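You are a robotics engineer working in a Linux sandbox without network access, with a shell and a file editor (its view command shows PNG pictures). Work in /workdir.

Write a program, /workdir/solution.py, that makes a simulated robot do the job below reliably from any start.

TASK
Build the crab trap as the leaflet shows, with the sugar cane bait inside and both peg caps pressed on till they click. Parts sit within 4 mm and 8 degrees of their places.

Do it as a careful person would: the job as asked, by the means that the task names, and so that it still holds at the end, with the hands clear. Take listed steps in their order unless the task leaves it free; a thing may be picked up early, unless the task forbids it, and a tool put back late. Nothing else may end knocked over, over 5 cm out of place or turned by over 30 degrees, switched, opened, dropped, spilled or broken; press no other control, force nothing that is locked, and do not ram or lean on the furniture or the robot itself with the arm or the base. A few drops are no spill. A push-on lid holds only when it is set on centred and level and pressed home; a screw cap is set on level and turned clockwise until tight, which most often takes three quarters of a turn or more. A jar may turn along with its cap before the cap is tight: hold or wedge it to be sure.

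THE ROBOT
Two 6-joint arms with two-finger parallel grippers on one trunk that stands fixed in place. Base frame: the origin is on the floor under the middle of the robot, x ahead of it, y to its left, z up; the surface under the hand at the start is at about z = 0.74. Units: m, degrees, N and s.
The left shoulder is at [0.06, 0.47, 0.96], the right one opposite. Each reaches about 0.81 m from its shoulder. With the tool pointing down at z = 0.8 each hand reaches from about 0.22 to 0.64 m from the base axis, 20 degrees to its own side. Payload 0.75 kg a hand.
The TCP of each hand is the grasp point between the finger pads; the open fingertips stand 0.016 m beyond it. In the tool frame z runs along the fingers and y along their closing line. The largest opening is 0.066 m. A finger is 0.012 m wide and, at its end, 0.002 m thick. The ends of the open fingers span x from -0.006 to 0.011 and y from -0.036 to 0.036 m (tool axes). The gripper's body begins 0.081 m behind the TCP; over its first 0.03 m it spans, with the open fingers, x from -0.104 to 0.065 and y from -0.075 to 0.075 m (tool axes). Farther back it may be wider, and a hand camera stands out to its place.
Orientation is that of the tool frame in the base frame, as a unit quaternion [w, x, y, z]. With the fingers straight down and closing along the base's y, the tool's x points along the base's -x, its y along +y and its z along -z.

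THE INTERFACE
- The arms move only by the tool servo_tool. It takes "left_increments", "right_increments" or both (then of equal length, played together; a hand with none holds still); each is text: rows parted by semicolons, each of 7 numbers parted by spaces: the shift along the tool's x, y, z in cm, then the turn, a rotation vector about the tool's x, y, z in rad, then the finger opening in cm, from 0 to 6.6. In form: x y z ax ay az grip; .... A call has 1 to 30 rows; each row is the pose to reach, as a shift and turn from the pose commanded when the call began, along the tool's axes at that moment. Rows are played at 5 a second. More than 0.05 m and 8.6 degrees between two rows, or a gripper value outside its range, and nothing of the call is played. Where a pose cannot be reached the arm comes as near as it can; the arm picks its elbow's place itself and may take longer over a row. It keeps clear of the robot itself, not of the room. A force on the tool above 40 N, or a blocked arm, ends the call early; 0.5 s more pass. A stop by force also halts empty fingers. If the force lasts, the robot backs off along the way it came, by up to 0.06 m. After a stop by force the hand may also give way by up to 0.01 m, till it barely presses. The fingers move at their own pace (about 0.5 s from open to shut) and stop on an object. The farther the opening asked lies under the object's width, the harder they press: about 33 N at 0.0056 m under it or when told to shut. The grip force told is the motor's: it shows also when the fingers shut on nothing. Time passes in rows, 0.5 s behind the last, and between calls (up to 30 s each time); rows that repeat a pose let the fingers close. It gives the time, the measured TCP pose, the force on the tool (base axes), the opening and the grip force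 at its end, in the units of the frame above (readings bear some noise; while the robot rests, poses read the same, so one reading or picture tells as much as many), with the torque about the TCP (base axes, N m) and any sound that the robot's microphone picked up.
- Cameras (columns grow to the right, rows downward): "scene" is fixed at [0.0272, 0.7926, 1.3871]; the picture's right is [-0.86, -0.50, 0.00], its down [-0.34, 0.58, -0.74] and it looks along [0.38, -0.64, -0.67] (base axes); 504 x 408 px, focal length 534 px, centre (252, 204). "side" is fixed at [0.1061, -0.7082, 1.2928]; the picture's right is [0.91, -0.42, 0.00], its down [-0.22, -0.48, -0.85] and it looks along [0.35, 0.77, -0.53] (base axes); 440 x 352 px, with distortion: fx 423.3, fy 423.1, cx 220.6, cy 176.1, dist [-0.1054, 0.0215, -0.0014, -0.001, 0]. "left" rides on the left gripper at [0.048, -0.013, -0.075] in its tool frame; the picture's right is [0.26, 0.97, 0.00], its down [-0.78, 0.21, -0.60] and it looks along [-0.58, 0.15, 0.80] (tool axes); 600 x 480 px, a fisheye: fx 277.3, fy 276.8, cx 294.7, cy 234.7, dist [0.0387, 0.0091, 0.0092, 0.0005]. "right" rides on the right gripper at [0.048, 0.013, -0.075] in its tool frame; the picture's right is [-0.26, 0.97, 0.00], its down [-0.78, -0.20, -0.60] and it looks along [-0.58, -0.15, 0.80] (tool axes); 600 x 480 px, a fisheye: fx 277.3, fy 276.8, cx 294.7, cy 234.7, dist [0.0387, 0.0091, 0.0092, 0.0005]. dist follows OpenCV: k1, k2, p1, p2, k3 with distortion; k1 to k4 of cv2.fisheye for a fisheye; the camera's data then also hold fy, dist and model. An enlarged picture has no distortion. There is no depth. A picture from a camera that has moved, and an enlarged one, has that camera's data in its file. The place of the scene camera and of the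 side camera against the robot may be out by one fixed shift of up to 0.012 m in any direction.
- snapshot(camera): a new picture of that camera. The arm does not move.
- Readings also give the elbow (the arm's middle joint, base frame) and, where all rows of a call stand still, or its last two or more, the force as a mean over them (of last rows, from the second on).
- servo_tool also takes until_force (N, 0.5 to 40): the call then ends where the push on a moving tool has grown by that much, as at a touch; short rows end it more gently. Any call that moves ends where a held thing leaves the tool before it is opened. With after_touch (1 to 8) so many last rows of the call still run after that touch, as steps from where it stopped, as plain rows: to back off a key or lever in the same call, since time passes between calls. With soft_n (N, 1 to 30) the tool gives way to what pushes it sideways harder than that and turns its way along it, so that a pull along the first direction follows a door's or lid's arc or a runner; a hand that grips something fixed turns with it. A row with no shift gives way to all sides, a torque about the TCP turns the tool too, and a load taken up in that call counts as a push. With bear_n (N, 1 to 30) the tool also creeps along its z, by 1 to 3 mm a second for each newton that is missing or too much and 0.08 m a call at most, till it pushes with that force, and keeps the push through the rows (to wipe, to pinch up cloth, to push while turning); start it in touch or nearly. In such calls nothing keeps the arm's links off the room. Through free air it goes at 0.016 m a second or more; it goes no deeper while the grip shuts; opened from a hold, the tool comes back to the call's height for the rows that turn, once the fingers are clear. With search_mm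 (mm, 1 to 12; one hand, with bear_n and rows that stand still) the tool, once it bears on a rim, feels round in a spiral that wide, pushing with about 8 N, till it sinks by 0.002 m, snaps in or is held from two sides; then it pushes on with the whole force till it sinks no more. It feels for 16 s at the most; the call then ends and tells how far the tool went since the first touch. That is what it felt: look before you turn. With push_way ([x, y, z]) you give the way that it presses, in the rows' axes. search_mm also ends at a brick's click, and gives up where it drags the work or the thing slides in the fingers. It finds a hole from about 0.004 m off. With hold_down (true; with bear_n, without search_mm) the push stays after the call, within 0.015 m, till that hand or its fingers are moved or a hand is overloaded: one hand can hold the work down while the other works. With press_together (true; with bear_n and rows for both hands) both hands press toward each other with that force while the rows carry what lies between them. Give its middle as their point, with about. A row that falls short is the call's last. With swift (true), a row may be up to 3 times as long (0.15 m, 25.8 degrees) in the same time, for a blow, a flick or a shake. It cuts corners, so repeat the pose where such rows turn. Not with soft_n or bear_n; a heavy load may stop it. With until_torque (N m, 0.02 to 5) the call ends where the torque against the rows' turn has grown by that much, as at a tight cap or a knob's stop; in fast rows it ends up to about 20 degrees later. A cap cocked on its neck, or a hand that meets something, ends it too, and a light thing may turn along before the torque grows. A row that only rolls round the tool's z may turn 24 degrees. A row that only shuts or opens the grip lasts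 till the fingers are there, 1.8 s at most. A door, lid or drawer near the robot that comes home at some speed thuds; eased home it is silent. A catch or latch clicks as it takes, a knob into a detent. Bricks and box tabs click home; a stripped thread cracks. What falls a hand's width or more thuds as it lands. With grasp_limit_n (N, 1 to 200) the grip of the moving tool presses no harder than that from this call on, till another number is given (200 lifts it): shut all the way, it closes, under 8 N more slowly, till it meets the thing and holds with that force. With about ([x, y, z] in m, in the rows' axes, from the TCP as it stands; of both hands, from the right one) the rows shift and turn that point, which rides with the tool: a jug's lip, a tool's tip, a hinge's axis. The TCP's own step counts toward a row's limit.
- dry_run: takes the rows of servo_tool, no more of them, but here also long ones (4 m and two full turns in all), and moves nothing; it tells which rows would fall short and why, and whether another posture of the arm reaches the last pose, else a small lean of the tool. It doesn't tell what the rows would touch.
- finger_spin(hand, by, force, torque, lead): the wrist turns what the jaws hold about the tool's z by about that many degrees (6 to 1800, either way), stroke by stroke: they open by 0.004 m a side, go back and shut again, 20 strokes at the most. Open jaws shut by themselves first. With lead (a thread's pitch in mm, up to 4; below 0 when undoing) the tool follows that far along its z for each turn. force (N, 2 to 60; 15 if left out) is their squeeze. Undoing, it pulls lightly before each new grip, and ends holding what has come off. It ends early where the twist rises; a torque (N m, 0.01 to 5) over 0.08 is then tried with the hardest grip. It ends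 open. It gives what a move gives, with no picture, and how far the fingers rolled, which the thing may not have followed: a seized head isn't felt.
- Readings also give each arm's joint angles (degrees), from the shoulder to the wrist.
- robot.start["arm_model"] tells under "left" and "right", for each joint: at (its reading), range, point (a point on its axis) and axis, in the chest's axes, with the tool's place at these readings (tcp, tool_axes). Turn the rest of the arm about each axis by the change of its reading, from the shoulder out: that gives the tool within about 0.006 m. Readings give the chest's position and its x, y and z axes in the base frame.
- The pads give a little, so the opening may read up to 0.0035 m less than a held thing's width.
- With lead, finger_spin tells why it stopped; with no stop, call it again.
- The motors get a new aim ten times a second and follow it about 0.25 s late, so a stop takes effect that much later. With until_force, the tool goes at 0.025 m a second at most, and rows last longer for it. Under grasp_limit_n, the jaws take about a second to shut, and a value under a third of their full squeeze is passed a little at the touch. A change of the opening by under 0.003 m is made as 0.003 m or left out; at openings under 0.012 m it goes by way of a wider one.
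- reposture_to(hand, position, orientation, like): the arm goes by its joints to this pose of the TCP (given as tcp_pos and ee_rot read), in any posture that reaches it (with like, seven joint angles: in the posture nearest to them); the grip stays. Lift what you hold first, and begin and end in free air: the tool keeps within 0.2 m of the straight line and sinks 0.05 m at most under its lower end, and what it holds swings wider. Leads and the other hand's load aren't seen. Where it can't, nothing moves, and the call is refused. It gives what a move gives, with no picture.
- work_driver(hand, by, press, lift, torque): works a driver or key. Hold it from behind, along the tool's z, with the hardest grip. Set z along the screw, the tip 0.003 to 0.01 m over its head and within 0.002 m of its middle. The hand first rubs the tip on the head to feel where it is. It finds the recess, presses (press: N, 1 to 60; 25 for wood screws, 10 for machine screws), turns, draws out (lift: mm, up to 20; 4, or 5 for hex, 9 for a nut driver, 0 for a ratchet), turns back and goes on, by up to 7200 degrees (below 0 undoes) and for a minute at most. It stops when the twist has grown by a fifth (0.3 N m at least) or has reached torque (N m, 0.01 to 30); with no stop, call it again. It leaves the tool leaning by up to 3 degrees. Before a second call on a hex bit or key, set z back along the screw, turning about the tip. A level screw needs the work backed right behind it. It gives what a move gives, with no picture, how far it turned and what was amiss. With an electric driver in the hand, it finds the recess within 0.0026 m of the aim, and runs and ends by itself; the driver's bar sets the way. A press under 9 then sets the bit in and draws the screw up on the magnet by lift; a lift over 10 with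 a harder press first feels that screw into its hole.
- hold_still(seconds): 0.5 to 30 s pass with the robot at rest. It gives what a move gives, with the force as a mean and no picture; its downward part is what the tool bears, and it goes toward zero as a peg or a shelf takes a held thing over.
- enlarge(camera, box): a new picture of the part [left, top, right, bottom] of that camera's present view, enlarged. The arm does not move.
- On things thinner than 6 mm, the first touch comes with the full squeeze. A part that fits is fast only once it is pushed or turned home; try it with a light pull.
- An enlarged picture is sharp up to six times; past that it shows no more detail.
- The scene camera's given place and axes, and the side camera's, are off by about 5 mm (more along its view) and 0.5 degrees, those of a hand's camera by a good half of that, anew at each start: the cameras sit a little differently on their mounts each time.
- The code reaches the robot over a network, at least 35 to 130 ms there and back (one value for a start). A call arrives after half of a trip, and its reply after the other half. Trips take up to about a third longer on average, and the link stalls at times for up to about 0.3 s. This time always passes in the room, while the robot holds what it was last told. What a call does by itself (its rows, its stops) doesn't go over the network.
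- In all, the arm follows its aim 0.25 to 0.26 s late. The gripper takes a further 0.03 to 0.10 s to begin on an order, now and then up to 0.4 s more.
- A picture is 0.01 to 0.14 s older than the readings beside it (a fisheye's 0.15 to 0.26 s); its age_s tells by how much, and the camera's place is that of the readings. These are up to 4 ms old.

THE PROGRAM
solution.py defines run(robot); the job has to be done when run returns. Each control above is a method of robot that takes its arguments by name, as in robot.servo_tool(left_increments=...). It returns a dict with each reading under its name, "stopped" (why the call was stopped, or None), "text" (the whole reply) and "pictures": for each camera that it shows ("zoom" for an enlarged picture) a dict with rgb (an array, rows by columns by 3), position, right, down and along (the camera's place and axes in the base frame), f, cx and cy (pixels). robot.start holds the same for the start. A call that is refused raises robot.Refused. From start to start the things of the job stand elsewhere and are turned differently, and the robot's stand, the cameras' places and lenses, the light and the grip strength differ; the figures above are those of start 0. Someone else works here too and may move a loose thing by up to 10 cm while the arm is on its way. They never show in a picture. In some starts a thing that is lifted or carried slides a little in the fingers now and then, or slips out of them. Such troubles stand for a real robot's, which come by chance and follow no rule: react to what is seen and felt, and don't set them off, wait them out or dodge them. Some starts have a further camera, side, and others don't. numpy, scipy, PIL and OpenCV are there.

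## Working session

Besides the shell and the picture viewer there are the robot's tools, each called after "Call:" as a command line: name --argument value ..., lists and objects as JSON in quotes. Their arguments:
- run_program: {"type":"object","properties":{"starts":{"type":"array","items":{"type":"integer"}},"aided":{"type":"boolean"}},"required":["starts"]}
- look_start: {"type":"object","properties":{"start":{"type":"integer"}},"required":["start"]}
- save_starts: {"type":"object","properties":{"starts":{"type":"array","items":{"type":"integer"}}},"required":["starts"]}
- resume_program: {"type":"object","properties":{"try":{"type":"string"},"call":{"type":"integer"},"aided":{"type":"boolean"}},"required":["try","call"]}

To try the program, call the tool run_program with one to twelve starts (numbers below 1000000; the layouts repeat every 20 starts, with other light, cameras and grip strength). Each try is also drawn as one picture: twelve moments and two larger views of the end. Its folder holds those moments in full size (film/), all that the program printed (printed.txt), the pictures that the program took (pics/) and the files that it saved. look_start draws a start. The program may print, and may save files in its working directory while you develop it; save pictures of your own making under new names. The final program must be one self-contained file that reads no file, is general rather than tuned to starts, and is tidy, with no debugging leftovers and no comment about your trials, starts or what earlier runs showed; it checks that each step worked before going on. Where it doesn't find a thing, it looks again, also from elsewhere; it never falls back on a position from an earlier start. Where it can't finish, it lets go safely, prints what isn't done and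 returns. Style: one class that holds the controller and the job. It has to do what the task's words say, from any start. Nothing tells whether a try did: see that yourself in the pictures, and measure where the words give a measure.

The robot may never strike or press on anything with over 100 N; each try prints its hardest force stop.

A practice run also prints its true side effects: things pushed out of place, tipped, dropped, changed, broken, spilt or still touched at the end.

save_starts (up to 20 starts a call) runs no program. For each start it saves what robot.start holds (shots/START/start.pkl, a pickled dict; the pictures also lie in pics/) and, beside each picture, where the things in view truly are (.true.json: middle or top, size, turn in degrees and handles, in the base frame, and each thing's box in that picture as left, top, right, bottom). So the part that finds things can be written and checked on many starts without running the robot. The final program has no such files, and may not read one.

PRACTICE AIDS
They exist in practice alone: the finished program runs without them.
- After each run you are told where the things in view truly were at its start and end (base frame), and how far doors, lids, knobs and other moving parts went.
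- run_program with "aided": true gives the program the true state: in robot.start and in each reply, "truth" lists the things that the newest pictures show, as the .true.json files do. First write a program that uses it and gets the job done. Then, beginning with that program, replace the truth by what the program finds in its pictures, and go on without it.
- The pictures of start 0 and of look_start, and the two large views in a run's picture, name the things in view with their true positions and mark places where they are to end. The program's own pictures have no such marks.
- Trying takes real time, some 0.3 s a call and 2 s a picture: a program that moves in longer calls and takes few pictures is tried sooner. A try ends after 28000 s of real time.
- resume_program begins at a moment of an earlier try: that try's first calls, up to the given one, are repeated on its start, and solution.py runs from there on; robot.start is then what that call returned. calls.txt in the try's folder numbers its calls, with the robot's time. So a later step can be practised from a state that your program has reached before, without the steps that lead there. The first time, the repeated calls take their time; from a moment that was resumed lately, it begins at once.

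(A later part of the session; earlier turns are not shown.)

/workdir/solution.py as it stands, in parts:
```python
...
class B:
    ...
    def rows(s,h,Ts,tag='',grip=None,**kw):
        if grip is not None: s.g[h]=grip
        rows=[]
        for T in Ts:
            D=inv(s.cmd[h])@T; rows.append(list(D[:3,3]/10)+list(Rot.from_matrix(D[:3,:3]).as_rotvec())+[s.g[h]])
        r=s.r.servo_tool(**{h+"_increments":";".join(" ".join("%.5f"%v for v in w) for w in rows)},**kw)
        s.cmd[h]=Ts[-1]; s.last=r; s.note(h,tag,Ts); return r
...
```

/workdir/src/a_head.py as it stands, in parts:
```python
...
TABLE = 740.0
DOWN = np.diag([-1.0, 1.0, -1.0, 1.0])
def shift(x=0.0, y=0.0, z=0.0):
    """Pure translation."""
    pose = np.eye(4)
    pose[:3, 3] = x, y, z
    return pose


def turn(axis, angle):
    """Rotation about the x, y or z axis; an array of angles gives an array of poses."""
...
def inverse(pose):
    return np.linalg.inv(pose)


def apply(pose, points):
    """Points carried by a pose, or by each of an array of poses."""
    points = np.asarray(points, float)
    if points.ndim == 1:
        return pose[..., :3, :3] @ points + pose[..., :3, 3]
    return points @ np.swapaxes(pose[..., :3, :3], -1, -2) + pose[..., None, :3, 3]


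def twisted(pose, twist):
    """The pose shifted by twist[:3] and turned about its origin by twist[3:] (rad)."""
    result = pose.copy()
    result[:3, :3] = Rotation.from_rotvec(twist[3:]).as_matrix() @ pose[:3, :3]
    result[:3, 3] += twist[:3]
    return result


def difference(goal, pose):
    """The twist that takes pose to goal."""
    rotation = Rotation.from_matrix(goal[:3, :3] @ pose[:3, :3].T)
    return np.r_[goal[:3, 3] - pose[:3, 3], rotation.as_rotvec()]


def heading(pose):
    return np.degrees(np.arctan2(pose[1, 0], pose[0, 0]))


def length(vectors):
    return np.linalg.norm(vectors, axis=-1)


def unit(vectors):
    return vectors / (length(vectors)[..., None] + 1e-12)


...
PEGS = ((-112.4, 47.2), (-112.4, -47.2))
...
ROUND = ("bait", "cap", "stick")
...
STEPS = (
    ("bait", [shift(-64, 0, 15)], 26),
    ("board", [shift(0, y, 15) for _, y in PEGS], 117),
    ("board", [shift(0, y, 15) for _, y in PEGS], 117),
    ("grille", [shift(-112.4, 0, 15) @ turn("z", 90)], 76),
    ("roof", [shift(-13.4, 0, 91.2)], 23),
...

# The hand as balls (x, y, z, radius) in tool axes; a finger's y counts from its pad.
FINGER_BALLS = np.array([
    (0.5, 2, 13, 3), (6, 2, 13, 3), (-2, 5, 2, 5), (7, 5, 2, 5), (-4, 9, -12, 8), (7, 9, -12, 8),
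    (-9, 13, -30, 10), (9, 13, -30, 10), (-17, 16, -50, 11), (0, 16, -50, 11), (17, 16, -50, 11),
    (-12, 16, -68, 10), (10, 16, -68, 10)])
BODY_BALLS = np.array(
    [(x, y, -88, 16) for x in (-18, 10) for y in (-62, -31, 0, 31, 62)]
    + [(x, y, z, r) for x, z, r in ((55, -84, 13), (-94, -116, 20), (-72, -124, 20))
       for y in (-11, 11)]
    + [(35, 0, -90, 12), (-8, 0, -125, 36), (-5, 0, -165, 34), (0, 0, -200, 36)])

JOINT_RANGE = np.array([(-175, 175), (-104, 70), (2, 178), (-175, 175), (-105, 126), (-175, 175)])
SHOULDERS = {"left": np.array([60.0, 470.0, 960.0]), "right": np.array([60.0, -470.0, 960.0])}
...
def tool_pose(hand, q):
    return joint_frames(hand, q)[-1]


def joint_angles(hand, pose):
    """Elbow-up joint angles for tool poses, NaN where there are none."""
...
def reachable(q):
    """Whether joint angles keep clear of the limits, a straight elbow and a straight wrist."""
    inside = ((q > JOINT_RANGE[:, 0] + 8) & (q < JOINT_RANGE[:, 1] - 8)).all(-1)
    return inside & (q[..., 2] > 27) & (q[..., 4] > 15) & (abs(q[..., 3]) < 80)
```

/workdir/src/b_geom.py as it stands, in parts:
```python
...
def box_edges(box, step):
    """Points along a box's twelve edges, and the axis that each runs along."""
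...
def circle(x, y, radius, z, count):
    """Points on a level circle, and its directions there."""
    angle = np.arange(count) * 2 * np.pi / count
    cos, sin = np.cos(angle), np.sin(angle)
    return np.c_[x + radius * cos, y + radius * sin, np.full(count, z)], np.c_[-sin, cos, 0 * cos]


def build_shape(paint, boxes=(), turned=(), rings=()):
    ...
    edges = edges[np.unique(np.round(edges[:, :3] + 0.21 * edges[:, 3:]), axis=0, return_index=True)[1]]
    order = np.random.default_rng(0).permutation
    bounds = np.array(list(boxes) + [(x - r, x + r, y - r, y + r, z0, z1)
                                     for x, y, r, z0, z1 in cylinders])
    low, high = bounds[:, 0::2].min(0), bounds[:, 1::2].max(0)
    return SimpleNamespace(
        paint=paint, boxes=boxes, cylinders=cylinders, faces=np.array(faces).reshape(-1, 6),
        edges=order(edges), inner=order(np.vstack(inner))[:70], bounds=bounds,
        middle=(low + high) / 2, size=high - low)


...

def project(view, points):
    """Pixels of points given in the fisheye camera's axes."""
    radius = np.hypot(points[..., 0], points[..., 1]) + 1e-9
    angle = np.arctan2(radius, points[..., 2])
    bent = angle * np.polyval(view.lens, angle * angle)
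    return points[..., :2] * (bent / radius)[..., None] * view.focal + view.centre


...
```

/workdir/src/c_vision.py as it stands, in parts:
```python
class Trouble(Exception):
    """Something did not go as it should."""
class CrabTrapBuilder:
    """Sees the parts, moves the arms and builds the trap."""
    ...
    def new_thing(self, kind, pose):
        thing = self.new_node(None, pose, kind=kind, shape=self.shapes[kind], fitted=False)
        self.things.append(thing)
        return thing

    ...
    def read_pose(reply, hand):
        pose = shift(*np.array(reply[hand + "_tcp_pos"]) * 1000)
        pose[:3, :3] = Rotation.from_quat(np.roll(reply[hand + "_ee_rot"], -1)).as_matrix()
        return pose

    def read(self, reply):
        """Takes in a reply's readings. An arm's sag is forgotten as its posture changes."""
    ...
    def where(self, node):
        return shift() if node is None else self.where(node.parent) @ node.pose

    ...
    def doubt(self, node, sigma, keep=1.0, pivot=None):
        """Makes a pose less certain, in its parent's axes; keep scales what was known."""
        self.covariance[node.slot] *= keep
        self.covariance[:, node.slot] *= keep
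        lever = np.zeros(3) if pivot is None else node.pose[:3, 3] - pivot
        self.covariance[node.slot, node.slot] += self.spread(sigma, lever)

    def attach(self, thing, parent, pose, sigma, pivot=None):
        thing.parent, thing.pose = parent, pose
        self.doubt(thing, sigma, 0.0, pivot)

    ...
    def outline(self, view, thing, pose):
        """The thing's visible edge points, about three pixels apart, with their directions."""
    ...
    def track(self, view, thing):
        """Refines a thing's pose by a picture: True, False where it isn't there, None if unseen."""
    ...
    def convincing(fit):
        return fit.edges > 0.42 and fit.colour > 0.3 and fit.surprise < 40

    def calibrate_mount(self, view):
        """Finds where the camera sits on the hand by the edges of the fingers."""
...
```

View /workdir/pics/m.png

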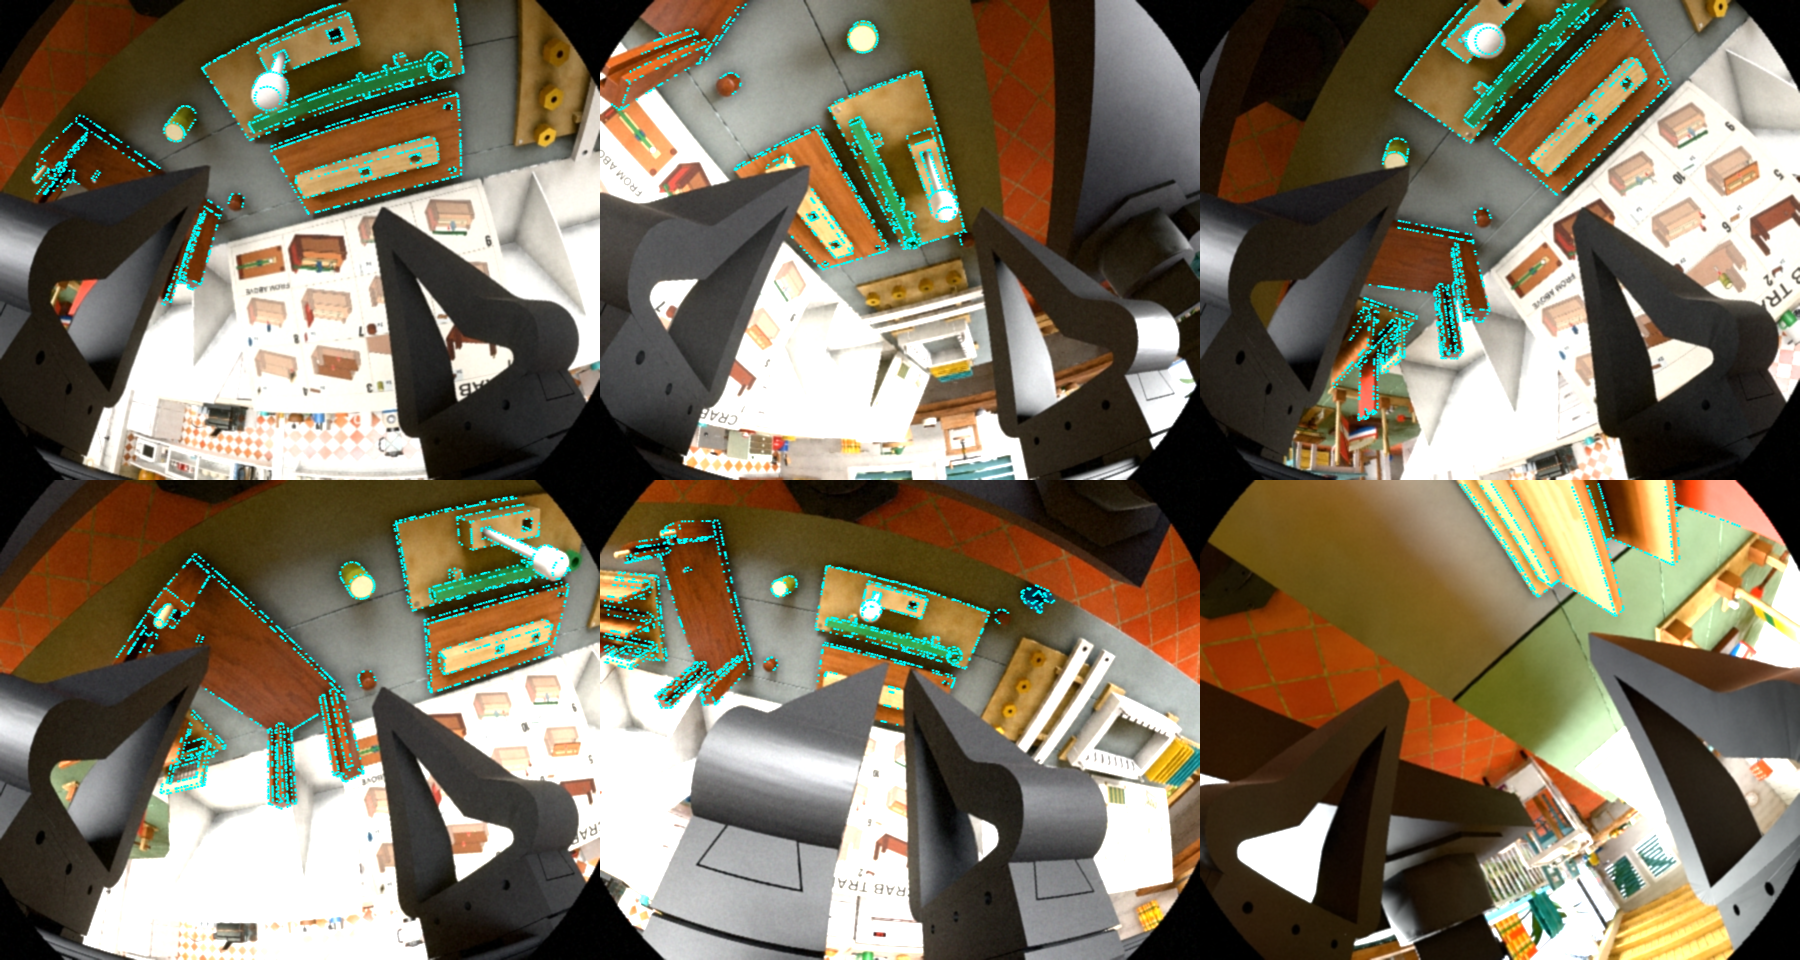

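```bash
cd /workdir; python3 - <<'E'
s=open('src/a_head.py').read()
s=s.replace('''# The hand as balls''','''# How a part is gripped: its width between the pads and the places (x, y, z) of the grip.
GRIPS = {
    "frame": (24, [(x, y, z) for x, z in ((112.4, 116), (-112.4, 75)) for _, y in PEGS]),
    "bait": (24, [(0, 0, 30)]),
    "board": (8, [(x, 0, 58) for x in (-70, -50, -25, 0, 25, 50, 70)]),
    "grille": (8, [(x, 0, 65) for x in (-30, -15, 0, 15, 30)]),
    "roof": (28, [(0, 0, 20.5)]),
    "cap": (21, [(0, 0, 12.5)]),
    "door": (8, [(x, 0, z) for x in (-25, 0, 25) for z in (100, 114)]),
    "rest": (28, [(0, 0, 46)]),
    "lever": (12, [(8, 0, 11), (25, 0, 11)]),
    "stick": (22, [(0, 0, 108)]),
}
PAD = np.array([3.0, 0.0, 8.0])

# The hand as balls''')
s=s.replace('''JOINT_RANGE =''','''# What to keep off, in the tray's axes: the leaflets on their stands at the back of the bench,
# each a slab from (y, z) to (y, z) between two x, and the neighbours' work at both ends.
STANDS = (((243, 0), (435, 265), -190, 230), ((245, 265), (437, 0), 234, 660),
          ((260, 0), (295, 195), 277, 610), ((245, 265), (437, 0), -620, -194),
          ((260, 0), (295, 195), -570, -230))
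NEIGHBOURS = ((-700, -240, -60, 200, 0, 36), (-700, -310, -100, 250, 0, 70),
              (760, 1200, -100, 400, 0, 250), (234, 660, 243, 440, 0, 4))
BENCH_FRONT, BENCH_BACK = -105, 243
ROBOT_AND_TABLE = ((-300, 172, -900, 900, 0, 833), (172, 2000, -2000, 2000, 0, TABLE))

JOINT_RANGE =''')
open('src/a_head.py','w').write(s)
s=open('src/b_geom.py').read()
s=s.replace('''def project(view''','''def clearance(poses, balls, obstacles):
    """For each pose, the smallest gap between its balls and obstacles, each (pose, boxes)."""
    centres = apply(poses, balls[:, :3])
    gaps = np.full(len(poses), 60.0)
    for pose, boxes in obstacles:
        local = apply(inverse(pose), centres)
        outside = np.maximum(boxes[:, 0::2].min(0) - local, local - boxes[:, 1::2].max(0))
        rows, columns = np.nonzero(outside.max(-1) - balls[:, 3] < gaps[:, None])
        near = local[rows, columns, None]
        beyond = np.maximum(boxes[:, 0::2] - near, near - boxes[:, 1::2])
        distance = length(np.maximum(beyond, 0)) + np.minimum(beyond.max(-1), 0)
        np.minimum.at(gaps, rows, distance.min(-1) - balls[columns, 3])
    return gaps


def hand_balls(opening):
    finger = FINGER_BALLS + (0, opening / 2, 0, 0)
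    return np.vstack([finger, finger * (1, -1, 1, 1), BODY_BALLS])


def between(first, last, count):
    """Evenly spaced poses from first to last, both included."""
    twist = difference(last, first)
    return np.array([twisted(first, share * twist) for share in np.linspace(0, 1, count)])


def project(view''')
s=s.replace('''        middle=(low + high) / 2, size=high - low)''','''        middle=(low + high) / 2, size=high - low,
        balls=np.pad(np.vstack([box_edges(box, 30.0)[0] for box in bounds]
                               + [list(itertools.product(*box.reshape(3, 2))) for box in bounds]),
                     ((0, 0), (0, 1))))''')
open('src/b_geom.py','w').write(s)
E
cat > src/e_motion.py <<'E'
    def look(self, arm):
        """Takes a picture and refines every thing in it; tells of each whether it was found."""
        view = self.view(arm)
        found = {}
        for thing in sorted(self.things, key=lambda thing: -length(thing.shape.size)):
            found[id(thing)] = self.track(view, thing)
        self.note("look", view)
        return lambda thing: found[id(thing)]

    # ---- Moving ----

    # By how much a joint's command must lead it: at rest, and more the way that it slides.
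    DROOP = np.array([0, -0.35, 0, 0, 0, 0])
    FRICTION = np.array([0.27, 0.75, 0.35, 0.15, 0.2, 0.3])

    def send(self, arm, commands, opening=None, **options):
        """Plays commanded poses, at most 30, and gives the reply."""
        arm.opening = arm.opening if opening is None else float(np.clip(opening, 0, 66))
        rows = []
        for step in inverse(arm.command) @ np.array(commands):
            row = np.r_[difference(step, shift()) * (0.1, 0.1, 0.1, 1, 1, 1), arm.opening / 10]
            rows.append(" ".join(f"{value:.5f}" for value in row))
        reply = self.robot.servo_tool(**{arm.hand + "_increments": "; ".join(rows)}, **options)
        self.read(reply)
        arm.command = commands[-1]
        self.note("send", arm, commands, options)
        if reply["stopped"] or options:
            arm.command = tool_pose(arm.hand, arm.q + self.DROOP)
        return reply

    def follow(self, arm, path, opening=None, rest=0):
        """Leads the joints along true joint angles, a row each, against their friction."""
        commands, last = [arm.command], arm.q + arm.offsets
        for q in path:
            push = np.clip((q - last) / 0.12, -1, 1)
            arm.slide, last = push + (1 - abs(push)) * 0.7 * arm.slide, q
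            goal = tool_pose(arm.hand, q - arm.offsets + self.DROOP + self.FRICTION * arm.slide)
            step = difference(goal, commands[-1])
            parts = int(max(length(step[:3]) / 48, length(step[3:]) / 0.146)) + 1
            commands += list(between(commands[-1], goal, parts + 1)[1:])
        commands = commands[1:] + commands[-1:] * rest
        for first in range(0, len(commands), 30):
            stopped = self.send(arm, commands[first:first + 30], opening)["stopped"]
            if stopped:
                raise Trouble(f"the {arm.hand} arm was stopped: {stopped}")

    @staticmethod
    def paced(arm, path, pace):
        """A dense joint path cut into rows of at most pace mm, the last ones shorter."""
        poses = tool_pose(arm.hand, path)
        turns = Rotation.from_matrix(poses[1:, :3, :3] @ np.swapaxes(poses[:-1, :3, :3], 1, 2))
        rows = np.maximum(length(np.diff(poses[:, :3, 3], axis=0)) / pace, turns.magnitude() / 0.13)
        rows = np.r_[0, np.cumsum(rows + 1e-9)]
        ease = min(1.0, rows[-1] / 3)
        marks = np.linspace(0, rows[-1] - ease, int(rows[-1] - ease) + 2)[1:]
        marks = np.r_[marks, rows[-1] - ease / 3, rows[-1]] if ease > 0.5 else np.r_[rows[-1]]
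        return np.stack([np.interp(marks, rows, angles) for angles in path.T], axis=1)

    def angles(self, arm, poses):
        """True joint angles that bring the tool to these poses."""
        q = joint_angles(arm.hand, poses @ inverse(arm.tool.pose))
        if np.isnan(q).any():
            raise Trouble(f"the {arm.hand} arm does not reach there")
        return q

    def glide(self, arm, goal, pace=15.0, opening=None, rest=0):
        """Moves the tool straight to a pose."""
        path = self.angles(arm, between(self.where(arm.tool), goal, 12))
        self.follow(arm, self.paced(arm, path, pace), opening, rest)

    def settle(self, arm, goal, across=1.5, height=2.0, tries=4):
        """Corrects the tool's place until it is near enough to a pose."""
        for _ in range(tries):
            error = difference(goal, self.where(arm.tool))
            if length(error[:2]) < across and abs(error[2]) < height:
                return
            self.follow(arm, [self.angles(arm, goal)])

    def grip(self, arm, opening, rest=1):
        self.send(arm, [arm.command] * (1 + rest), opening)

    def surroundings(self):
        """The robot's stand, the table and what else must be kept off."""
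        found = [(shift(), np.array(ROBOT_AND_TABLE))]
        for tray in self.all("tray"):
            found.append((tray.pose, np.array(NEIGHBOURS)))
            for (y0, z0), (y1, z1), x0, x1 in STANDS:
                slope = turn("x", np.degrees(np.arctan2(z1 - z0, y1 - y0)))
                found.append((tray.pose @ shift(0, y0, z0) @ slope,
                              np.array([(x0, x1, 0, np.hypot(y1 - y0, z1 - z0), -3, 3)])))
        return found

    def all(self, kind):
        return [thing for thing in self.things if thing.kind == kind]

    def solids(self, things):
        return [(self.where(thing), thing.shape.bounds) for thing in things]

    def obstacles(self, *without):
        return self.surroundings() + self.solids(
            thing for thing in self.things if not any(thing is other for other in without))

    def raised(self, arm, pose, height):
        """Joint angles with the tool at this height, drawn toward the shoulder as far as needed."""
        inward = unit((SHOULDERS[arm.hand] - pose[:3, 3]) * (1, 1, 0))
        lifted = [shift(*inward[:2] * pull, max(0, height - pose[2, 3])) @ pose
                  for pull in range(0, 200, 10)]
        q = joint_angles(arm.hand, np.array(lifted))
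        return q[np.argmax(q[:, 2] > 24)]

    def travel(self, arm, goal, opening=None, rest=2):
        """Takes the tool to a pose by a way that keeps it and its load off everything."""
        start, first, last = self.where(arm.tool), arm.q + arm.offsets, self.angles(arm, goal)
        balls = hand_balls(max(arm.width, opening or 0))
        if arm.held:
            load = arm.held.shape.balls
            balls = np.vstack([balls, np.c_[apply(arm.held.pose, load[:, :3]), load[:, 3]]])
        obstacles = self.obstacles(arm.held)
        ends = clearance(np.array([start, goal]), balls, obstacles)
        best = (-np.inf, None)
        for attempt in range(60):
            vias = []
            if attempt:
                height = min(start[2, 3], goal[2, 3]) + 40 * (1 + (attempt - 1) % 6)
                aside = self.random.normal(0, 40, (2, 2)) * (attempt > 6)
                vias = [self.raised(arm, shift(*offset) @ end, height)
                        for end, offset in zip((start, goal), aside)]
            corners = np.array([first, *vias, last])
            if np.isnan(corners).any():
                continue
            path = np.vstack([np.linspace(a, b, 14) for a, b in zip(corners, corners[1:])])
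            poses = tool_pose(arm.hand, path)
            gone = np.r_[0, np.cumsum(length(np.diff(poses[:, :3, 3], axis=0)))]
            wanted = np.minimum(28, np.minimum(ends[0] + 0.2 * np.maximum(gone - 25, 0),
                                               ends[1] + 0.2 * np.maximum(gone[-1] - gone - 25, 0)))
            margin = (clearance(poses, balls, obstacles) - wanted).min()
            if margin > best[0]:
                best = (margin, corners)
            if margin > -3:
                break
        self.note("travel", arm, attempt, best[0], ends)
        if best[0] < -15:
            raise Trouble(f"the {arm.hand} arm has no free way")
        legs = [self.paced(arm, np.linspace(a, b, 14), 34.0) for a, b in zip(best[1], best[1][1:])]
        self.follow(arm, np.vstack(legs), opening, rest)

    def make_way(self, arm):
        """Parks the other arm at its own side."""
        for other in self.arms:
            park = shift(*SHOULDERS[other.hand] + (230, 0, 120)) @ DOWN
            if other is not arm and length(difference(park, self.where(other.tool))[:3]) > 60:
                self.travel(other, park, rest=0)

E
cat > src/f_plan.py <<'E'
    # ---- Planning ----

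    def grips(self, thing):
        """Ways to hold a thing: poses of the tool in its axes, to take it and once it is lifted."""
        places = GRIPS[thing.kind][1]
        spins = {"frame": range(0, 360, 90)}.get(thing.kind, (0, 180))
        tilts, leans = range(-45, 46, 5), (0,)
        if thing.kind in ROUND:
            spins, tilts = range(0, 360, 15), range(-45, 46, 15)
        if thing.kind in ("grille", "door"):
            leans = range(-24, 25, 8)
        table = np.array([(*place, spin, tilt, lean) for place, spin, tilt, lean
                          in itertools.product(places, spins, tilts, leans)], float)
        base = turn("z", table[:, 3]) @ DOWN
        base[:, :3, 3] = table[:, :3]
        finger = turn("y", table[:, 4]) @ shift(*-PAD)
        cost = ((table[:, 4] + 5) / 18) ** 2 + (table[:, 5] / 5) ** 2
        if thing.kind == "board":
            to_camera = -table[:, 0] * np.cos(np.radians(table[:, 3]))
            cost += ((to_camera + table[:, 4] - 50) / 35) ** 2
        elif thing.kind != "frame":
            cost += (table[:, 0] / 20) ** 2 + (table[:, 2].max() - table[:, 2]) / 30
        return SimpleNamespace(taking=base @ turn("x", table[:, 5]) @ finger, holding=base @ finger,
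                               tilt=table[:, 4], cost=cost)

    @staticmethod
    def strain(arm, poses, *lifts):
        """A cost for working at these poses and as much above them; infinite out of reach."""
        q = np.array([joint_angles(arm.hand, shift(z=lift) @ poses) for lift in lifts])
        cost = (np.maximum(45 - q[..., 2], 0) / 14) ** 2 + (q[..., 5] / 150) ** 2
        return np.where(reachable(q), cost, np.inf).max(0)

    @staticmethod
    def crowding(gaps, least=1.0):
        """A cost for working with so little room."""
        return np.where(gaps > least, 3 * np.exp(-np.maximum(gaps, 0) / 6), np.inf)

    def taking_costs(self, thing, grips, without=()):
        """For each arm, the cost of taking a thing by each grip where it now stands."""
        pose, width = self.where(thing), GRIPS[thing.kind][0]
        tools = pose @ grips.taking
        strains = np.array([self.strain(arm, tools, 0, 28) for arm in self.arms])
        some = np.isfinite(strains).any(0)
        balls, obstacles = hand_balls(width + 18), self.obstacles(thing, *without)
        gaps = np.minimum.reduce([
            clearance(tools[some], balls, obstacles),
            clearance(shift(z=25) @ tools[some], balls, obstacles),
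            clearance(tools[some], balls, self.solids([thing])) + 3])
        strains[:, some] += self.crowding(gaps) + grips.cost[some]
        return strains

    def ways(self, kind, seats, built, without=()):
        """Every way to take a loose part of this kind and to hold it at one of the seats."""
        found = []
        for thing in self.all(kind):
            if thing.fitted or any(thing is other for other in without):
                continue
            grips = self.grips(thing)
            for arm, costs in zip(self.arms, self.taking_costs(thing, grips, without)):
                order = np.argsort(costs)[:np.isfinite(costs).sum()]
                spins = (0,) if kind in ("roof", "lever") else (0, 180)
                if kind in ROUND:
                    order = order[np.unique(grips.tilt[order], return_index=True)[1]]
                    spins = range(0, 360, 15)
                for index, seat, spin in itertools.product(order[:120], seats, spins):
                    found.append(SimpleNamespace(
                        arm=arm, thing=thing, grip=grips.taking[index], hold=grips.holding[index],
                        seat=seat @ turn("z", spin), cost=costs[index]))
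        if found:
            tools = np.array([way.seat @ way.hold for way in found])
            room = self.crowding(clearance(tools, hand_balls(GRIPS[kind][0] + 8), built))
            for way, tool, extra in zip(found, tools, room):
                way.tool, way.cost = tool, way.cost + extra + 0.7 * (kind == "board" and tool[0, 0] < 0)
        return sorted((way for way in found if np.isfinite(way.cost)), key=lambda way: way.cost)

    def fitting_costs(self, ways, lead, frames):
        """The whole cost of each way with the frame at each of these poses."""
        costs = np.full((len(frames), len(ways)), np.inf)
        for arm in self.arms:
            own = [i for i, way in enumerate(ways) if way.arm is arm]
            if own:
                tools = frames[:, None] @ np.array([ways[i].tool for i in own])
                costs[:, own] = self.strain(arm, tools, 0, lead + 22) + [ways[i].cost for i in own]
        return costs

    def trap(self):
        """The frame and the parts that are in it."""
        return self.all("frame") + [thing for thing in self.things if thing.fitted]

    def free_seats(self, kind, seats):
        taken = [thing.seat[:3, 3] for thing in self.all(kind) if thing.fitted]
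        return [seat for seat in seats if all(length(seat[:3, 3] - place) > 5 for place in taken)]

    def best_way(self, kind, seats, lead):
        """The best way to fit a part with the frame where it is, or None."""
        frame = self.all("frame")[0].pose
        built = [(inverse(frame) @ pose, boxes) for pose, boxes in self.solids(self.trap())]
        ways = self.ways(kind, self.free_seats(kind, seats), built)
        if not ways:
            return None
        costs = self.fitting_costs(ways, lead, frame[None])[0]
        for thing in self.all(kind):
            own = [i for i, way in enumerate(ways) if way.thing is thing and np.isfinite(costs[i])]
            if own:
                tools = frame @ np.array([ways[i].tool for i in own])
                balls, obstacles = hand_balls(GRIPS[kind][0] + 8), self.obstacles(thing, *self.trap())
                costs[own] += self.crowding(np.minimum.reduce(
                    [clearance(shift(z=lift) @ tools, balls, obstacles)
                     for lift in (0, lead / 2, lead + 22)]), 4.0)
        best = ways[np.argmin(costs)]
        best.cost = costs.min()
        return best if np.isfinite(best.cost) else None

E
cat > src/y_run.py <<'E'

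def run(robot):
    CrabTrapBuilder(robot).build()
E
cat > dev/harness.py <<'E'


# ======== development harness ========
import pickle, time, traceback
np.set_printoptions(suppress=True, linewidth=200, precision=2)
KIND={'trap frame':'frame','trap roof':'roof','lever rest':'rest','trap lever':'lever','trigger stick':'stick','drop door':'door','wire grille':'grille','side board':'board','peg cap':'cap','sugar cane bait':'bait'}
DEG=np.array([1,1,1,57.3,57.3,57.3])
def tpose(t):
    k=KIND[t['name']]; return shift(t['centre'][0]*1000,t['centre'][1]*1000,t['foot_top_z'][0]*1000)@turn('z',t['yaw']+(90 if k in('door','grille') else 0))
class Spy:
    def __init__(s,r): s.r=r; s.start=r.start; s.n=0; s.Refused=r.Refused; s.log=[]; s.truth=r.start.get('truth')
    def __getattr__(s,name):
        def call(**kw):
            s.n+=1; out=getattr(s.r,name)(**kw)
            s.log.append((name,kw,{k:({c:{a:b for a,b in p.items() if a!='rgb'} for c,p in v.items()} if k=='pictures' else v) for k,v in out.items()}))
            if 'truth' in out and name=='snapshot': s.truth=out['truth']
            return out
        return call
class Dev(CrabTrapBuilder):
    out=[]; verbose=True; sends=[]
    def say(s,*a): print('[%d %.0fs]'%(s.robot.n,s.reply['time']),*a,flush=True)
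    def save(s):
        d={k:v for k,v in vars(s).items() if k not in('robot',)}; d['reply']={k:v for k,v in s.reply.items() if k!='pictures'}
        pickle.dump(d,open('state_%04d.pkl'%s.robot.n,'wb'))
    def note(s,tag,*a):
        if tag=='fit':
            v,t,f=a
            if f: s.out.append('%s %d %.2f/%.2f/%.0f%s'%(t.kind,f.count,f.edges,f.colour,f.surprise,'' if s.convincing(f) else '!!'))
        elif tag=='look':
            v=a[0]; s.say('LOOK',v.arm.hand,' '.join(s.out)); s.out.clear()
            im=cv2.resize(np.clip(v.image*1.2,0,255).astype(np.uint8)[:450,:,::-1],None,fx=1.5,fy=1.5,interpolation=cv2.INTER_CUBIC)
            for t in s.things:
                for u in project(v,apply(inverse(s.where(v.arm.camera)),s.outline(v,t,s.where(t))[0])): cv2.circle(im,tuple((((u+.5)*1.5-.5)*16).astype(int)),10,(0,255,0) if t is v.arm.held else (255,255,0),-1,cv2.LINE_AA,4)
            cv2.imwrite('look_%04d.jpg'%s.robot.n,im)
            if v.arm.held and s.robot.truth:
                t=v.arm.held; c=apply(s.where(t),t.shape.middle); L=[u for u in s.robot.truth if KIND.get(u['name'])==t.kind]
                if L: u=min(L,key=lambda u:length(np.array(u['centre'])*1000-c)); s.say('   held true-est',np.array(u['centre'])*1000-c,'tilt',u['tilt'],'yaw',u['yaw'],'est %.1f'%heading(s.where(t)),s.where(t)[:2,2]*57.3)
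        elif tag=='send':
            arm,cmds,opt=a; r=s.reply; extra=[l for l in r['text'].split('\n') if not l.startswith(('time','left','right','chest'))]
            if s.verbose or extra or r['stopped']: s.say('  send',arm.hand[0],len(cmds),opt or '','tcp',s.where(arm.tool)[:3,3].round(1),'lag',(s.read_pose(r,arm.hand)-arm.command)[:3,3].round(1),'w %.1f'%arm.width,'g',r[arm.hand+'_grip_force'],'F',r[arm.hand+'_force'],extra or '',r['stopped'] or '')
        elif tag=='travel':
            if a[1]>6 or s.verbose: s.say('  travel',a[0].hand,'try',a[1],'margin %.1f'%a[2],a[3])
        else: s.say(tag,*a)
    def from_truth(s):
        st=s.robot.start
        for t in st['truth']:
            if t['name'] in KIND: s.doubt(s.new_thing(KIND[t['name']],tpose(t)),(3,3,.05,.02,.02,2))
        p=s.all('stick')[0].pose[:2,3]
        for k,d in(('tray',(0,0)),('rack',(120,-512))): s.doubt(s.new_thing(k,shift(*(p+d),740)@turn('z',-90)),(3,3,.05,.02,.02,1))
        for a in s.arms:
            v=s.view(a,st['pictures'][a.hand]); s.calibrate_mount(v)
            for t in sorted(s.things,key=lambda t:-length(t.shape.size)): s.track(v,t)
            s.note('look',v)
def run(robot):
    b=Dev(Spy(robot))
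    try: main(b)
    except Exception: traceback.print_exc(file=__import__('sys').stdout)
    pickle.dump(b.robot.log,open('calls.pkl','wb')); print('\n'*400)
E
cat > dev/mk.sh <<'E'
#!/bin/bash
# mk.sh main.py : solution.py = core + harness + main
cd /workdir; cat src/[a-x]_*.py dev/harness.py "$@" > solution.py; python3 -m py_compile solution.py && wc -l solution.py
E
chmod +x dev/mk.sh
cat > dev/m1.py <<'E'
def main(b):
    b.from_truth(); frame=b.all('frame')[0]
    for kind,seats,lead in STEPS[:2]:
        way=b.best_way(kind,seats,lead); arm,t=way.arm,way.thing; w=GRIPS[kind][0]
        b.say('WAY',kind,arm.hand,way.cost,way.grip[:3].ravel(),way.seat[:3,3])
        b.make_way(arm)
        b.travel(arm,shift(z=55)@b.where(t)@way.grip,w+26); b.look(arm)
        g=b.where(t)@way.grip; b.glide(arm,g,10,w+20); b.settle(arm,g); b.say('err',difference(g,b.where(arm.tool))*DEG); b.grip(arm,w+20); b.look(arm)
        b.grip(arm,0,3); b.say('err',difference(g,b.where(arm.tool))*DEG)
        p=inverse(b.where(arm.tool))@b.where(t); b.say('in hand',difference(p,inverse(way.hold))*DEG)
        arm.held=t; b.attach(t,arm.tool,inverse(way.hold),(2.5,.5,2.5,1.5,3,1.5),PAD)
        b.glide(arm,shift(z=45)@g,10,rest=2); b.look(arm); b.say('in hand',difference(t.pose,inverse(way.hold))*DEG)
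        goal=lambda h:frame.pose@shift(z=h)@way.seat@inverse(t.pose)
        def off(): return difference(inverse(frame.pose)@b.where(t),way.seat)*DEG
        b.travel(arm,goal(lead+25)); b.doubt(t,(.5,.1,.5,.3,.7,.3),pivot=PAD); b.look(arm); b.say('in hand',difference(t.pose,inverse(way.hold))*DEG,'off',off())
        b.glide(arm,goal(lead+10),5,rest=2); b.look(arm); b.say('off',off())
        for h in range(9,1,-1): b.follow(arm,[b.angles(arm,goal(lead+h))]); b.say('off',off())
        r=b.send(arm,[arm.command]*2,bear_n=8,search_mm=5,push_way=list(inverse(b.where(arm.tool))[:3,:3]@[0,0,-1.])); b.say('off',off()); print(r['text'])
        b.grip(arm,0); b.say('off',off()); b.doubt(t,(1,.3,1,1,2,1),pivot=PAD); b.look(arm); b.say('off',off(),'in hand',difference(t.pose,inverse(way.hold))*DEG)
        b.glide(arm,goal(-3),8); b.say('off',off())
        b.grip(arm,w+14,2); arm.held=None; t.fitted=True; t.seat=way.seat; b.attach(t,frame,way.seat,(1,1,3,1,1,1))
        b.glide(arm,shift(z=80)@b.where(arm.tool),15,rest=2); b.look(arm); b.say('off',off())
E
dev/mk.sh dev/m1.py
```

```text
1091 solution.py
```

Call:
run_program --starts '[0,10]' --aided true

```text
start 0: the program ran to its end; ended at 92 s after 62 calls; force stops 0; side effects: none; picture: runs/010_start0/film.png
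truly, at the start (base frame, m): trap frame middle [0.402, -0.008, 0.806], turned 19.0 degrees; sugar cane bait middle [0.347, 0.141, 0.76], turned -105.0 degrees; side board middle [0.388, -0.235, 0.785], turned -90.0 degrees; side board middle [0.45, -0.235, 0.785], turned -90.0 degrees; wire grille middle [0.512, -0.177, 0.785], turned 0.0 degrees; trap roof middle [0.49, 0.323, 0.753], turned -90.0 degrees; drop door middle [0.512, -0.293, 0.818], turned 0.0 degrees; lever rest middle [0.258, 0.49, 0.771], turned 63.0 degrees; trap lever middle [0.386, 0.319, 0.764], turned -90.0 degrees; trigger stick middle [0.33, 0.277, 0.807], turned -90.0 degrees; peg cap middle [0.489, 0.124, 0.75], turned 21.0 degrees; peg cap middle [0.307, 0.467, 0.75], turned -88.0 degrees; crab trap leaflet middle [0.669, 0.257, 0.873], turned -90.0 degrees
truly, at the end (base frame, m): trap frame middle [0.405, -0.011, 0.806], turned 21.0 degrees; sugar cane bait middle [0.348, -0.033, 0.776], turned -115.0 degrees; side board middle [0.428, -0.048, 0.847], turned -161.0 degrees; side board middle [0.45, -0.235, 0.785], turned -90.0 degrees; wire grille middle [0.512, -0.177, 0.785], turned 0.0 degrees; trap roof middle [0.49, 0.323, 0.753], turned -90.0 degrees; drop door middle [0.512, -0.293, 0.818], turned 0.0 degrees; lever rest middle [0.258, 0.49, 0.771], turned 63.0 degrees; trap lever middle [0.386, 0.319, 0.764], turned -90.0 degrees; trigger stick middle [0.33, 0.277, 0.807], turned -90.0 degrees; peg cap middle [0.489, 0.124, 0.75], turned 21.0 degrees; peg cap middle [0.307, 0.467, 0.75], turned -88.0 degrees; hummingbird feeder leaflet middle [0.671, -0.167, 0.873], turned 90.0 degrees; brass thumb nut middle [0.347, 0.55, 0.757], turned -90.0 degrees; brass thumb nut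 middle [0.4, 0.55, 0.757], turned -90.0 degrees; brass thumb nut middle [0.453, 0.55, 0.757], turned -90.0 degrees
0 F [-0.2, -1.1, 3.5]  
[56 84s] off [ 5.15  4.65 49.67  0.78 -1.02  0.09]
time: 84.0
left_tcp_pos: [0.2872, 0.475, 1.0771]
left_ee_rot: [0.003, 0.009, 1.0, -0.004]
left_force: [0.7, -0.5, 0.5]
left_mean force: [1.51, -0.39, 0.31]
left_ft_torque: [0.03, -0.01, 0.07]
left_width: 0.038
left_grip_force: 0.0
left_joint angles: [-1.7, -25.1, 0.0, 111.3, 0.5, 93.4, -2.7]
left_elbow: [-0.0131, 0.4681, 1.257]
right_tcp_pos: [0.3762, -0.0592, 0.878]
right_ee_rot: [0.03, -0.112, 0.993, 0.02]
right_force: [-0.2, -1.1, 3.5]
right_mean force: [-0.61, 0.39, 4.09]
right_ft_torque: [0.03, -0.09, -0.07]
right_width: 0.0072
right_grip_force: 33.0
right_joint angles: [52.8, 34.8, 0.0, 73.7, -1.0, 67.5, 40.2]
right_elbow: [0.1927, -0.2952, 1.173]
right joints allow a turn about the tool's z of: [130.0, -210.0]
chest position: [0.0001, 0.0003, 0.9601]
chest axes: [[1.0, 0.0, 0.0], [0.0, 1.0, 0.0], [0.0, 0.0, 1.0]]
[57 85s]   send r 2  tcp [377.6 -62.3 877.2] lag [-0.3 -0.5 -3.4] w 7.2 g 32.9 F [-1.2, -1.3, 3.7]  
[57 85s] off [ 5.12  4.55 49.47  0.78 -1.02  0.09]
[58 85s] LOOK right frame 102 0.26/1.00/6!! rack 780 0.72/1.00/5 tray 63 0.75/0.96/0 roof 130 0.66/0.37/0 board 165 0.32/0.87/3!! board 110 0.71/0.94/1 lever 29 0.73/1.00/1 door 79 0.67/0.31/1 grille 24 0.62/0.67/0 bait 64 0.14/0.18/0!!
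[58 85s]    held true-est [ 4.12  2.26 26.91] tilt 23 yaw -162.0 est -161.0 [-0.52 -1.04]
[58 85s] off [ 5.16  4.01 49.56  0.81 -0.84  0.06] in hand [ 1.34  1.08  5.14 -1.4  -2.56 -0.76]
[59 88s]   send r 8  tcp [383.8 -64.3 844.1] lag [10.3  4.4 23.9] w 7.2 g 32.8 F [-1.8, -4.3, 26.7]  
[59 88s] off [11.64  0.21 17.15  0.61 -1.96 -0.27]
[60 89s]   send r 3  tcp [379.7 -66.7 825.1] lag [6.2 2.  4.9] w 22.0 g 0.1 F [0.0, -0.2, 8.0]  
[61 91s]   send r 9  tcp [377.5 -68.5 895.5] lag [ -3.   -3.5 -21.4] w 22.0 g 0.1 F [0.9, 1.2, -3.6]  
[62 91s] LOOK right frame 304 0.46/0.93/9 rack 780 0.72/0.96/21 tray 61 0.73/0.86/1 roof 13 0.43/1.00/0 board 218 0.58/0.54/15 board 116 0.72/0.95/1 lever 29 0.77/1.00/0 door 68 0.71/0.47/0 bait 62 0.22/0.16/0!!
[62 91s] off [ 1.08 -1.72  2.44 -2.5   1.22 -1.54]

start 10: the program ran to its end; ended at 95 s after 54 calls; force stops 2, the hardest at 52 N; side effects: wtrap side1 is still touched; picture: runs/010_start10/film.png
truly, at the start (base frame, m): trap frame middle [0.365, -0.082, 0.806], turned -6.0 degrees; sugar cane bait middle [0.459, 0.046, 0.76], turned 165.0 degrees; side board middle [0.338, -0.335, 0.785], turned -90.0 degrees; side board middle [0.4, -0.335, 0.785], turned -90.0 degrees; wire grille middle [0.462, -0.277, 0.785], turned 0.0 degrees; trap roof middle [0.441, 0.196, 0.753], turned -90.0 degrees; drop door middle [0.462, -0.393, 0.818], turned 0.0 degrees; lever rest middle [0.25, 0.085, 0.771], turned 4.0 degrees; trap lever middle [0.337, 0.221, 0.764], turned -90.0 degrees; trigger stick middle [0.28, 0.177, 0.807], turned -90.0 degrees; peg cap middle [0.345, 0.023, 0.75], turned -111.0 degrees; peg cap middle [0.213, 0.298, 0.75], turned -28.0 degrees; hummingbird feeder leaflet middle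 [0.621, -0.267, 0.873], turned 90.0 degrees; crab trap leaflet middle [0.619, 0.157, 0.873], turned -90.0 degrees; mainsail middle [0.517, -0.727, 0.851], turned 90.0 degrees
truly, at the end (base frame, m): trap frame middle [0.366, -0.082, 0.806], turned -4.0 degrees; sugar cane bait middle [0.304, -0.077, 0.776], turned 55.0 degrees; side board middle [0.372, -0.125, 0.856], turned -7.0 degrees; side board middle [0.4, -0.335, 0.785], turned -90.0 degrees; wire grille middle [0.462, -0.277, 0.785], turned 0.0 degrees; trap roof middle [0.441, 0.196, 0.753], turned -90.0 degrees; drop door middle [0.462, -0.393, 0.818], turned 0.0 degrees; lever rest middle [0.25, 0.085, 0.771], turned 4.0 degrees; trap lever middle [0.337, 0.221, 0.764], turned -90.0 degrees; trigger stick middle [0.28, 0.177, 0.807], turned -90.0 degrees; peg cap middle [0.345, 0.023, 0.75], turned -111.0 degrees; peg cap middle [0.213, 0.298, 0.75], turned -28.0 degrees; hummingbird feeder leaflet middle [0.621, -0.267, 0.873], turned 90.0 degrees; brass thumb nut middle [0.297, 0.45, 0.757], turned -90.0 degrees; brass thumb nut middle [0.35, 0.45, 0.757], turned -90.0 degrees; cover batten middle [0.372, 0.522, 0.763], turned 0.0 degrees
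0.0]
the right tool went since the first touch: [-0.0041, 0.0012, -0.0263]
chest position: [0.0001, 0.0001, 0.96]
chest axes: [[1.0, 0.0, 0.0], [0.0, 1.0, 0.0], [0.0, 0.0, 1.0]]
stops so far: 1, the hardest at 40 N
stopped in row 2 (right hand): it sank and bears again, or is held from two sides; the commanded pose is now the measured one
[52 91s]   send r 2  tcp [ 402.8 -129.2  909.4] lag [ 0.1 -0.2 -3.4] w 7.0 g 32.0 F [4.2, 5.2, 3.3] ['stops so far: 1, the hardest at 40 N'] 
[52 91s] off [-3.39  2.08 95.21 -0.44  0.15 -0.45]
[53 91s] LOOK right frame 492 0.66/0.97/19 rack 569 0.71/0.81/13 tray 141 0.60/0.94/2 roof 244 0.81/0.28/9!! board 160 0.36/0.40/4!! board 83 0.41/0.94/10!! lever 124 0.75/0.86/2 cap 14 0.75/0.96/0
[53 91s]    held true-est [ 14.01  -0.75 -27.89] tilt 29 yaw -6.0 est -6.8 [0.26 0.37]
[53 91s] off [-3.95  1.88 94.25 -0.4   0.22 -0.46] in hand [ 2.24 -0.74 -4.64  1.76  2.71  0.55]
[54 95s]   send r 14  tcp [ 414.4 -131.   862.3] lag [ 9.3  2.8 55.7] w 7.0 g 31.4 F [-1.3, -0.3, 2.3] ['stops so far: 2, the hardest at 52 N', 'stopped in row 13 (right hand): the force on the tool passed its limit at 52 N (the readings are from after the stop); the commanded pose is now the measured one'] stopped in row 13 (right hand): the force on the tool passed its limit at 52 N (the readings are from after the stop); the commanded pose is now the measured one
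Traceback (most recent call last):
  File "solution.py", line 1067, in run
    try: main(b)
         ~~~~^^^
  File "solution.py", line 1089, in main
    b.glide(arm,goal(-3),8); b.say('off',off())
    ~~~~~~~^^^^^^^^^^^^^^^^
  File "solution.py", line 814, in glide
    self.follow(arm, self.paced(arm, path, pace), opening, rest)
    ~~~~~~~~~~~^^^^^^^^^^^^^^^^^^^^^^^^^^^^^^^^^^^^^^^^^^^^^^^^^
  File "solution.py", line 790, in follow
    raise Trouble(f"the {arm.hand} arm was stopped: {stopped}")
<run_path>.Trouble: the right arm was stopped: stopped in row 13 (right hand): the force on the tool passed its limit at 52 N (the readings are from after the stop); the commanded pose is now the measured one
```

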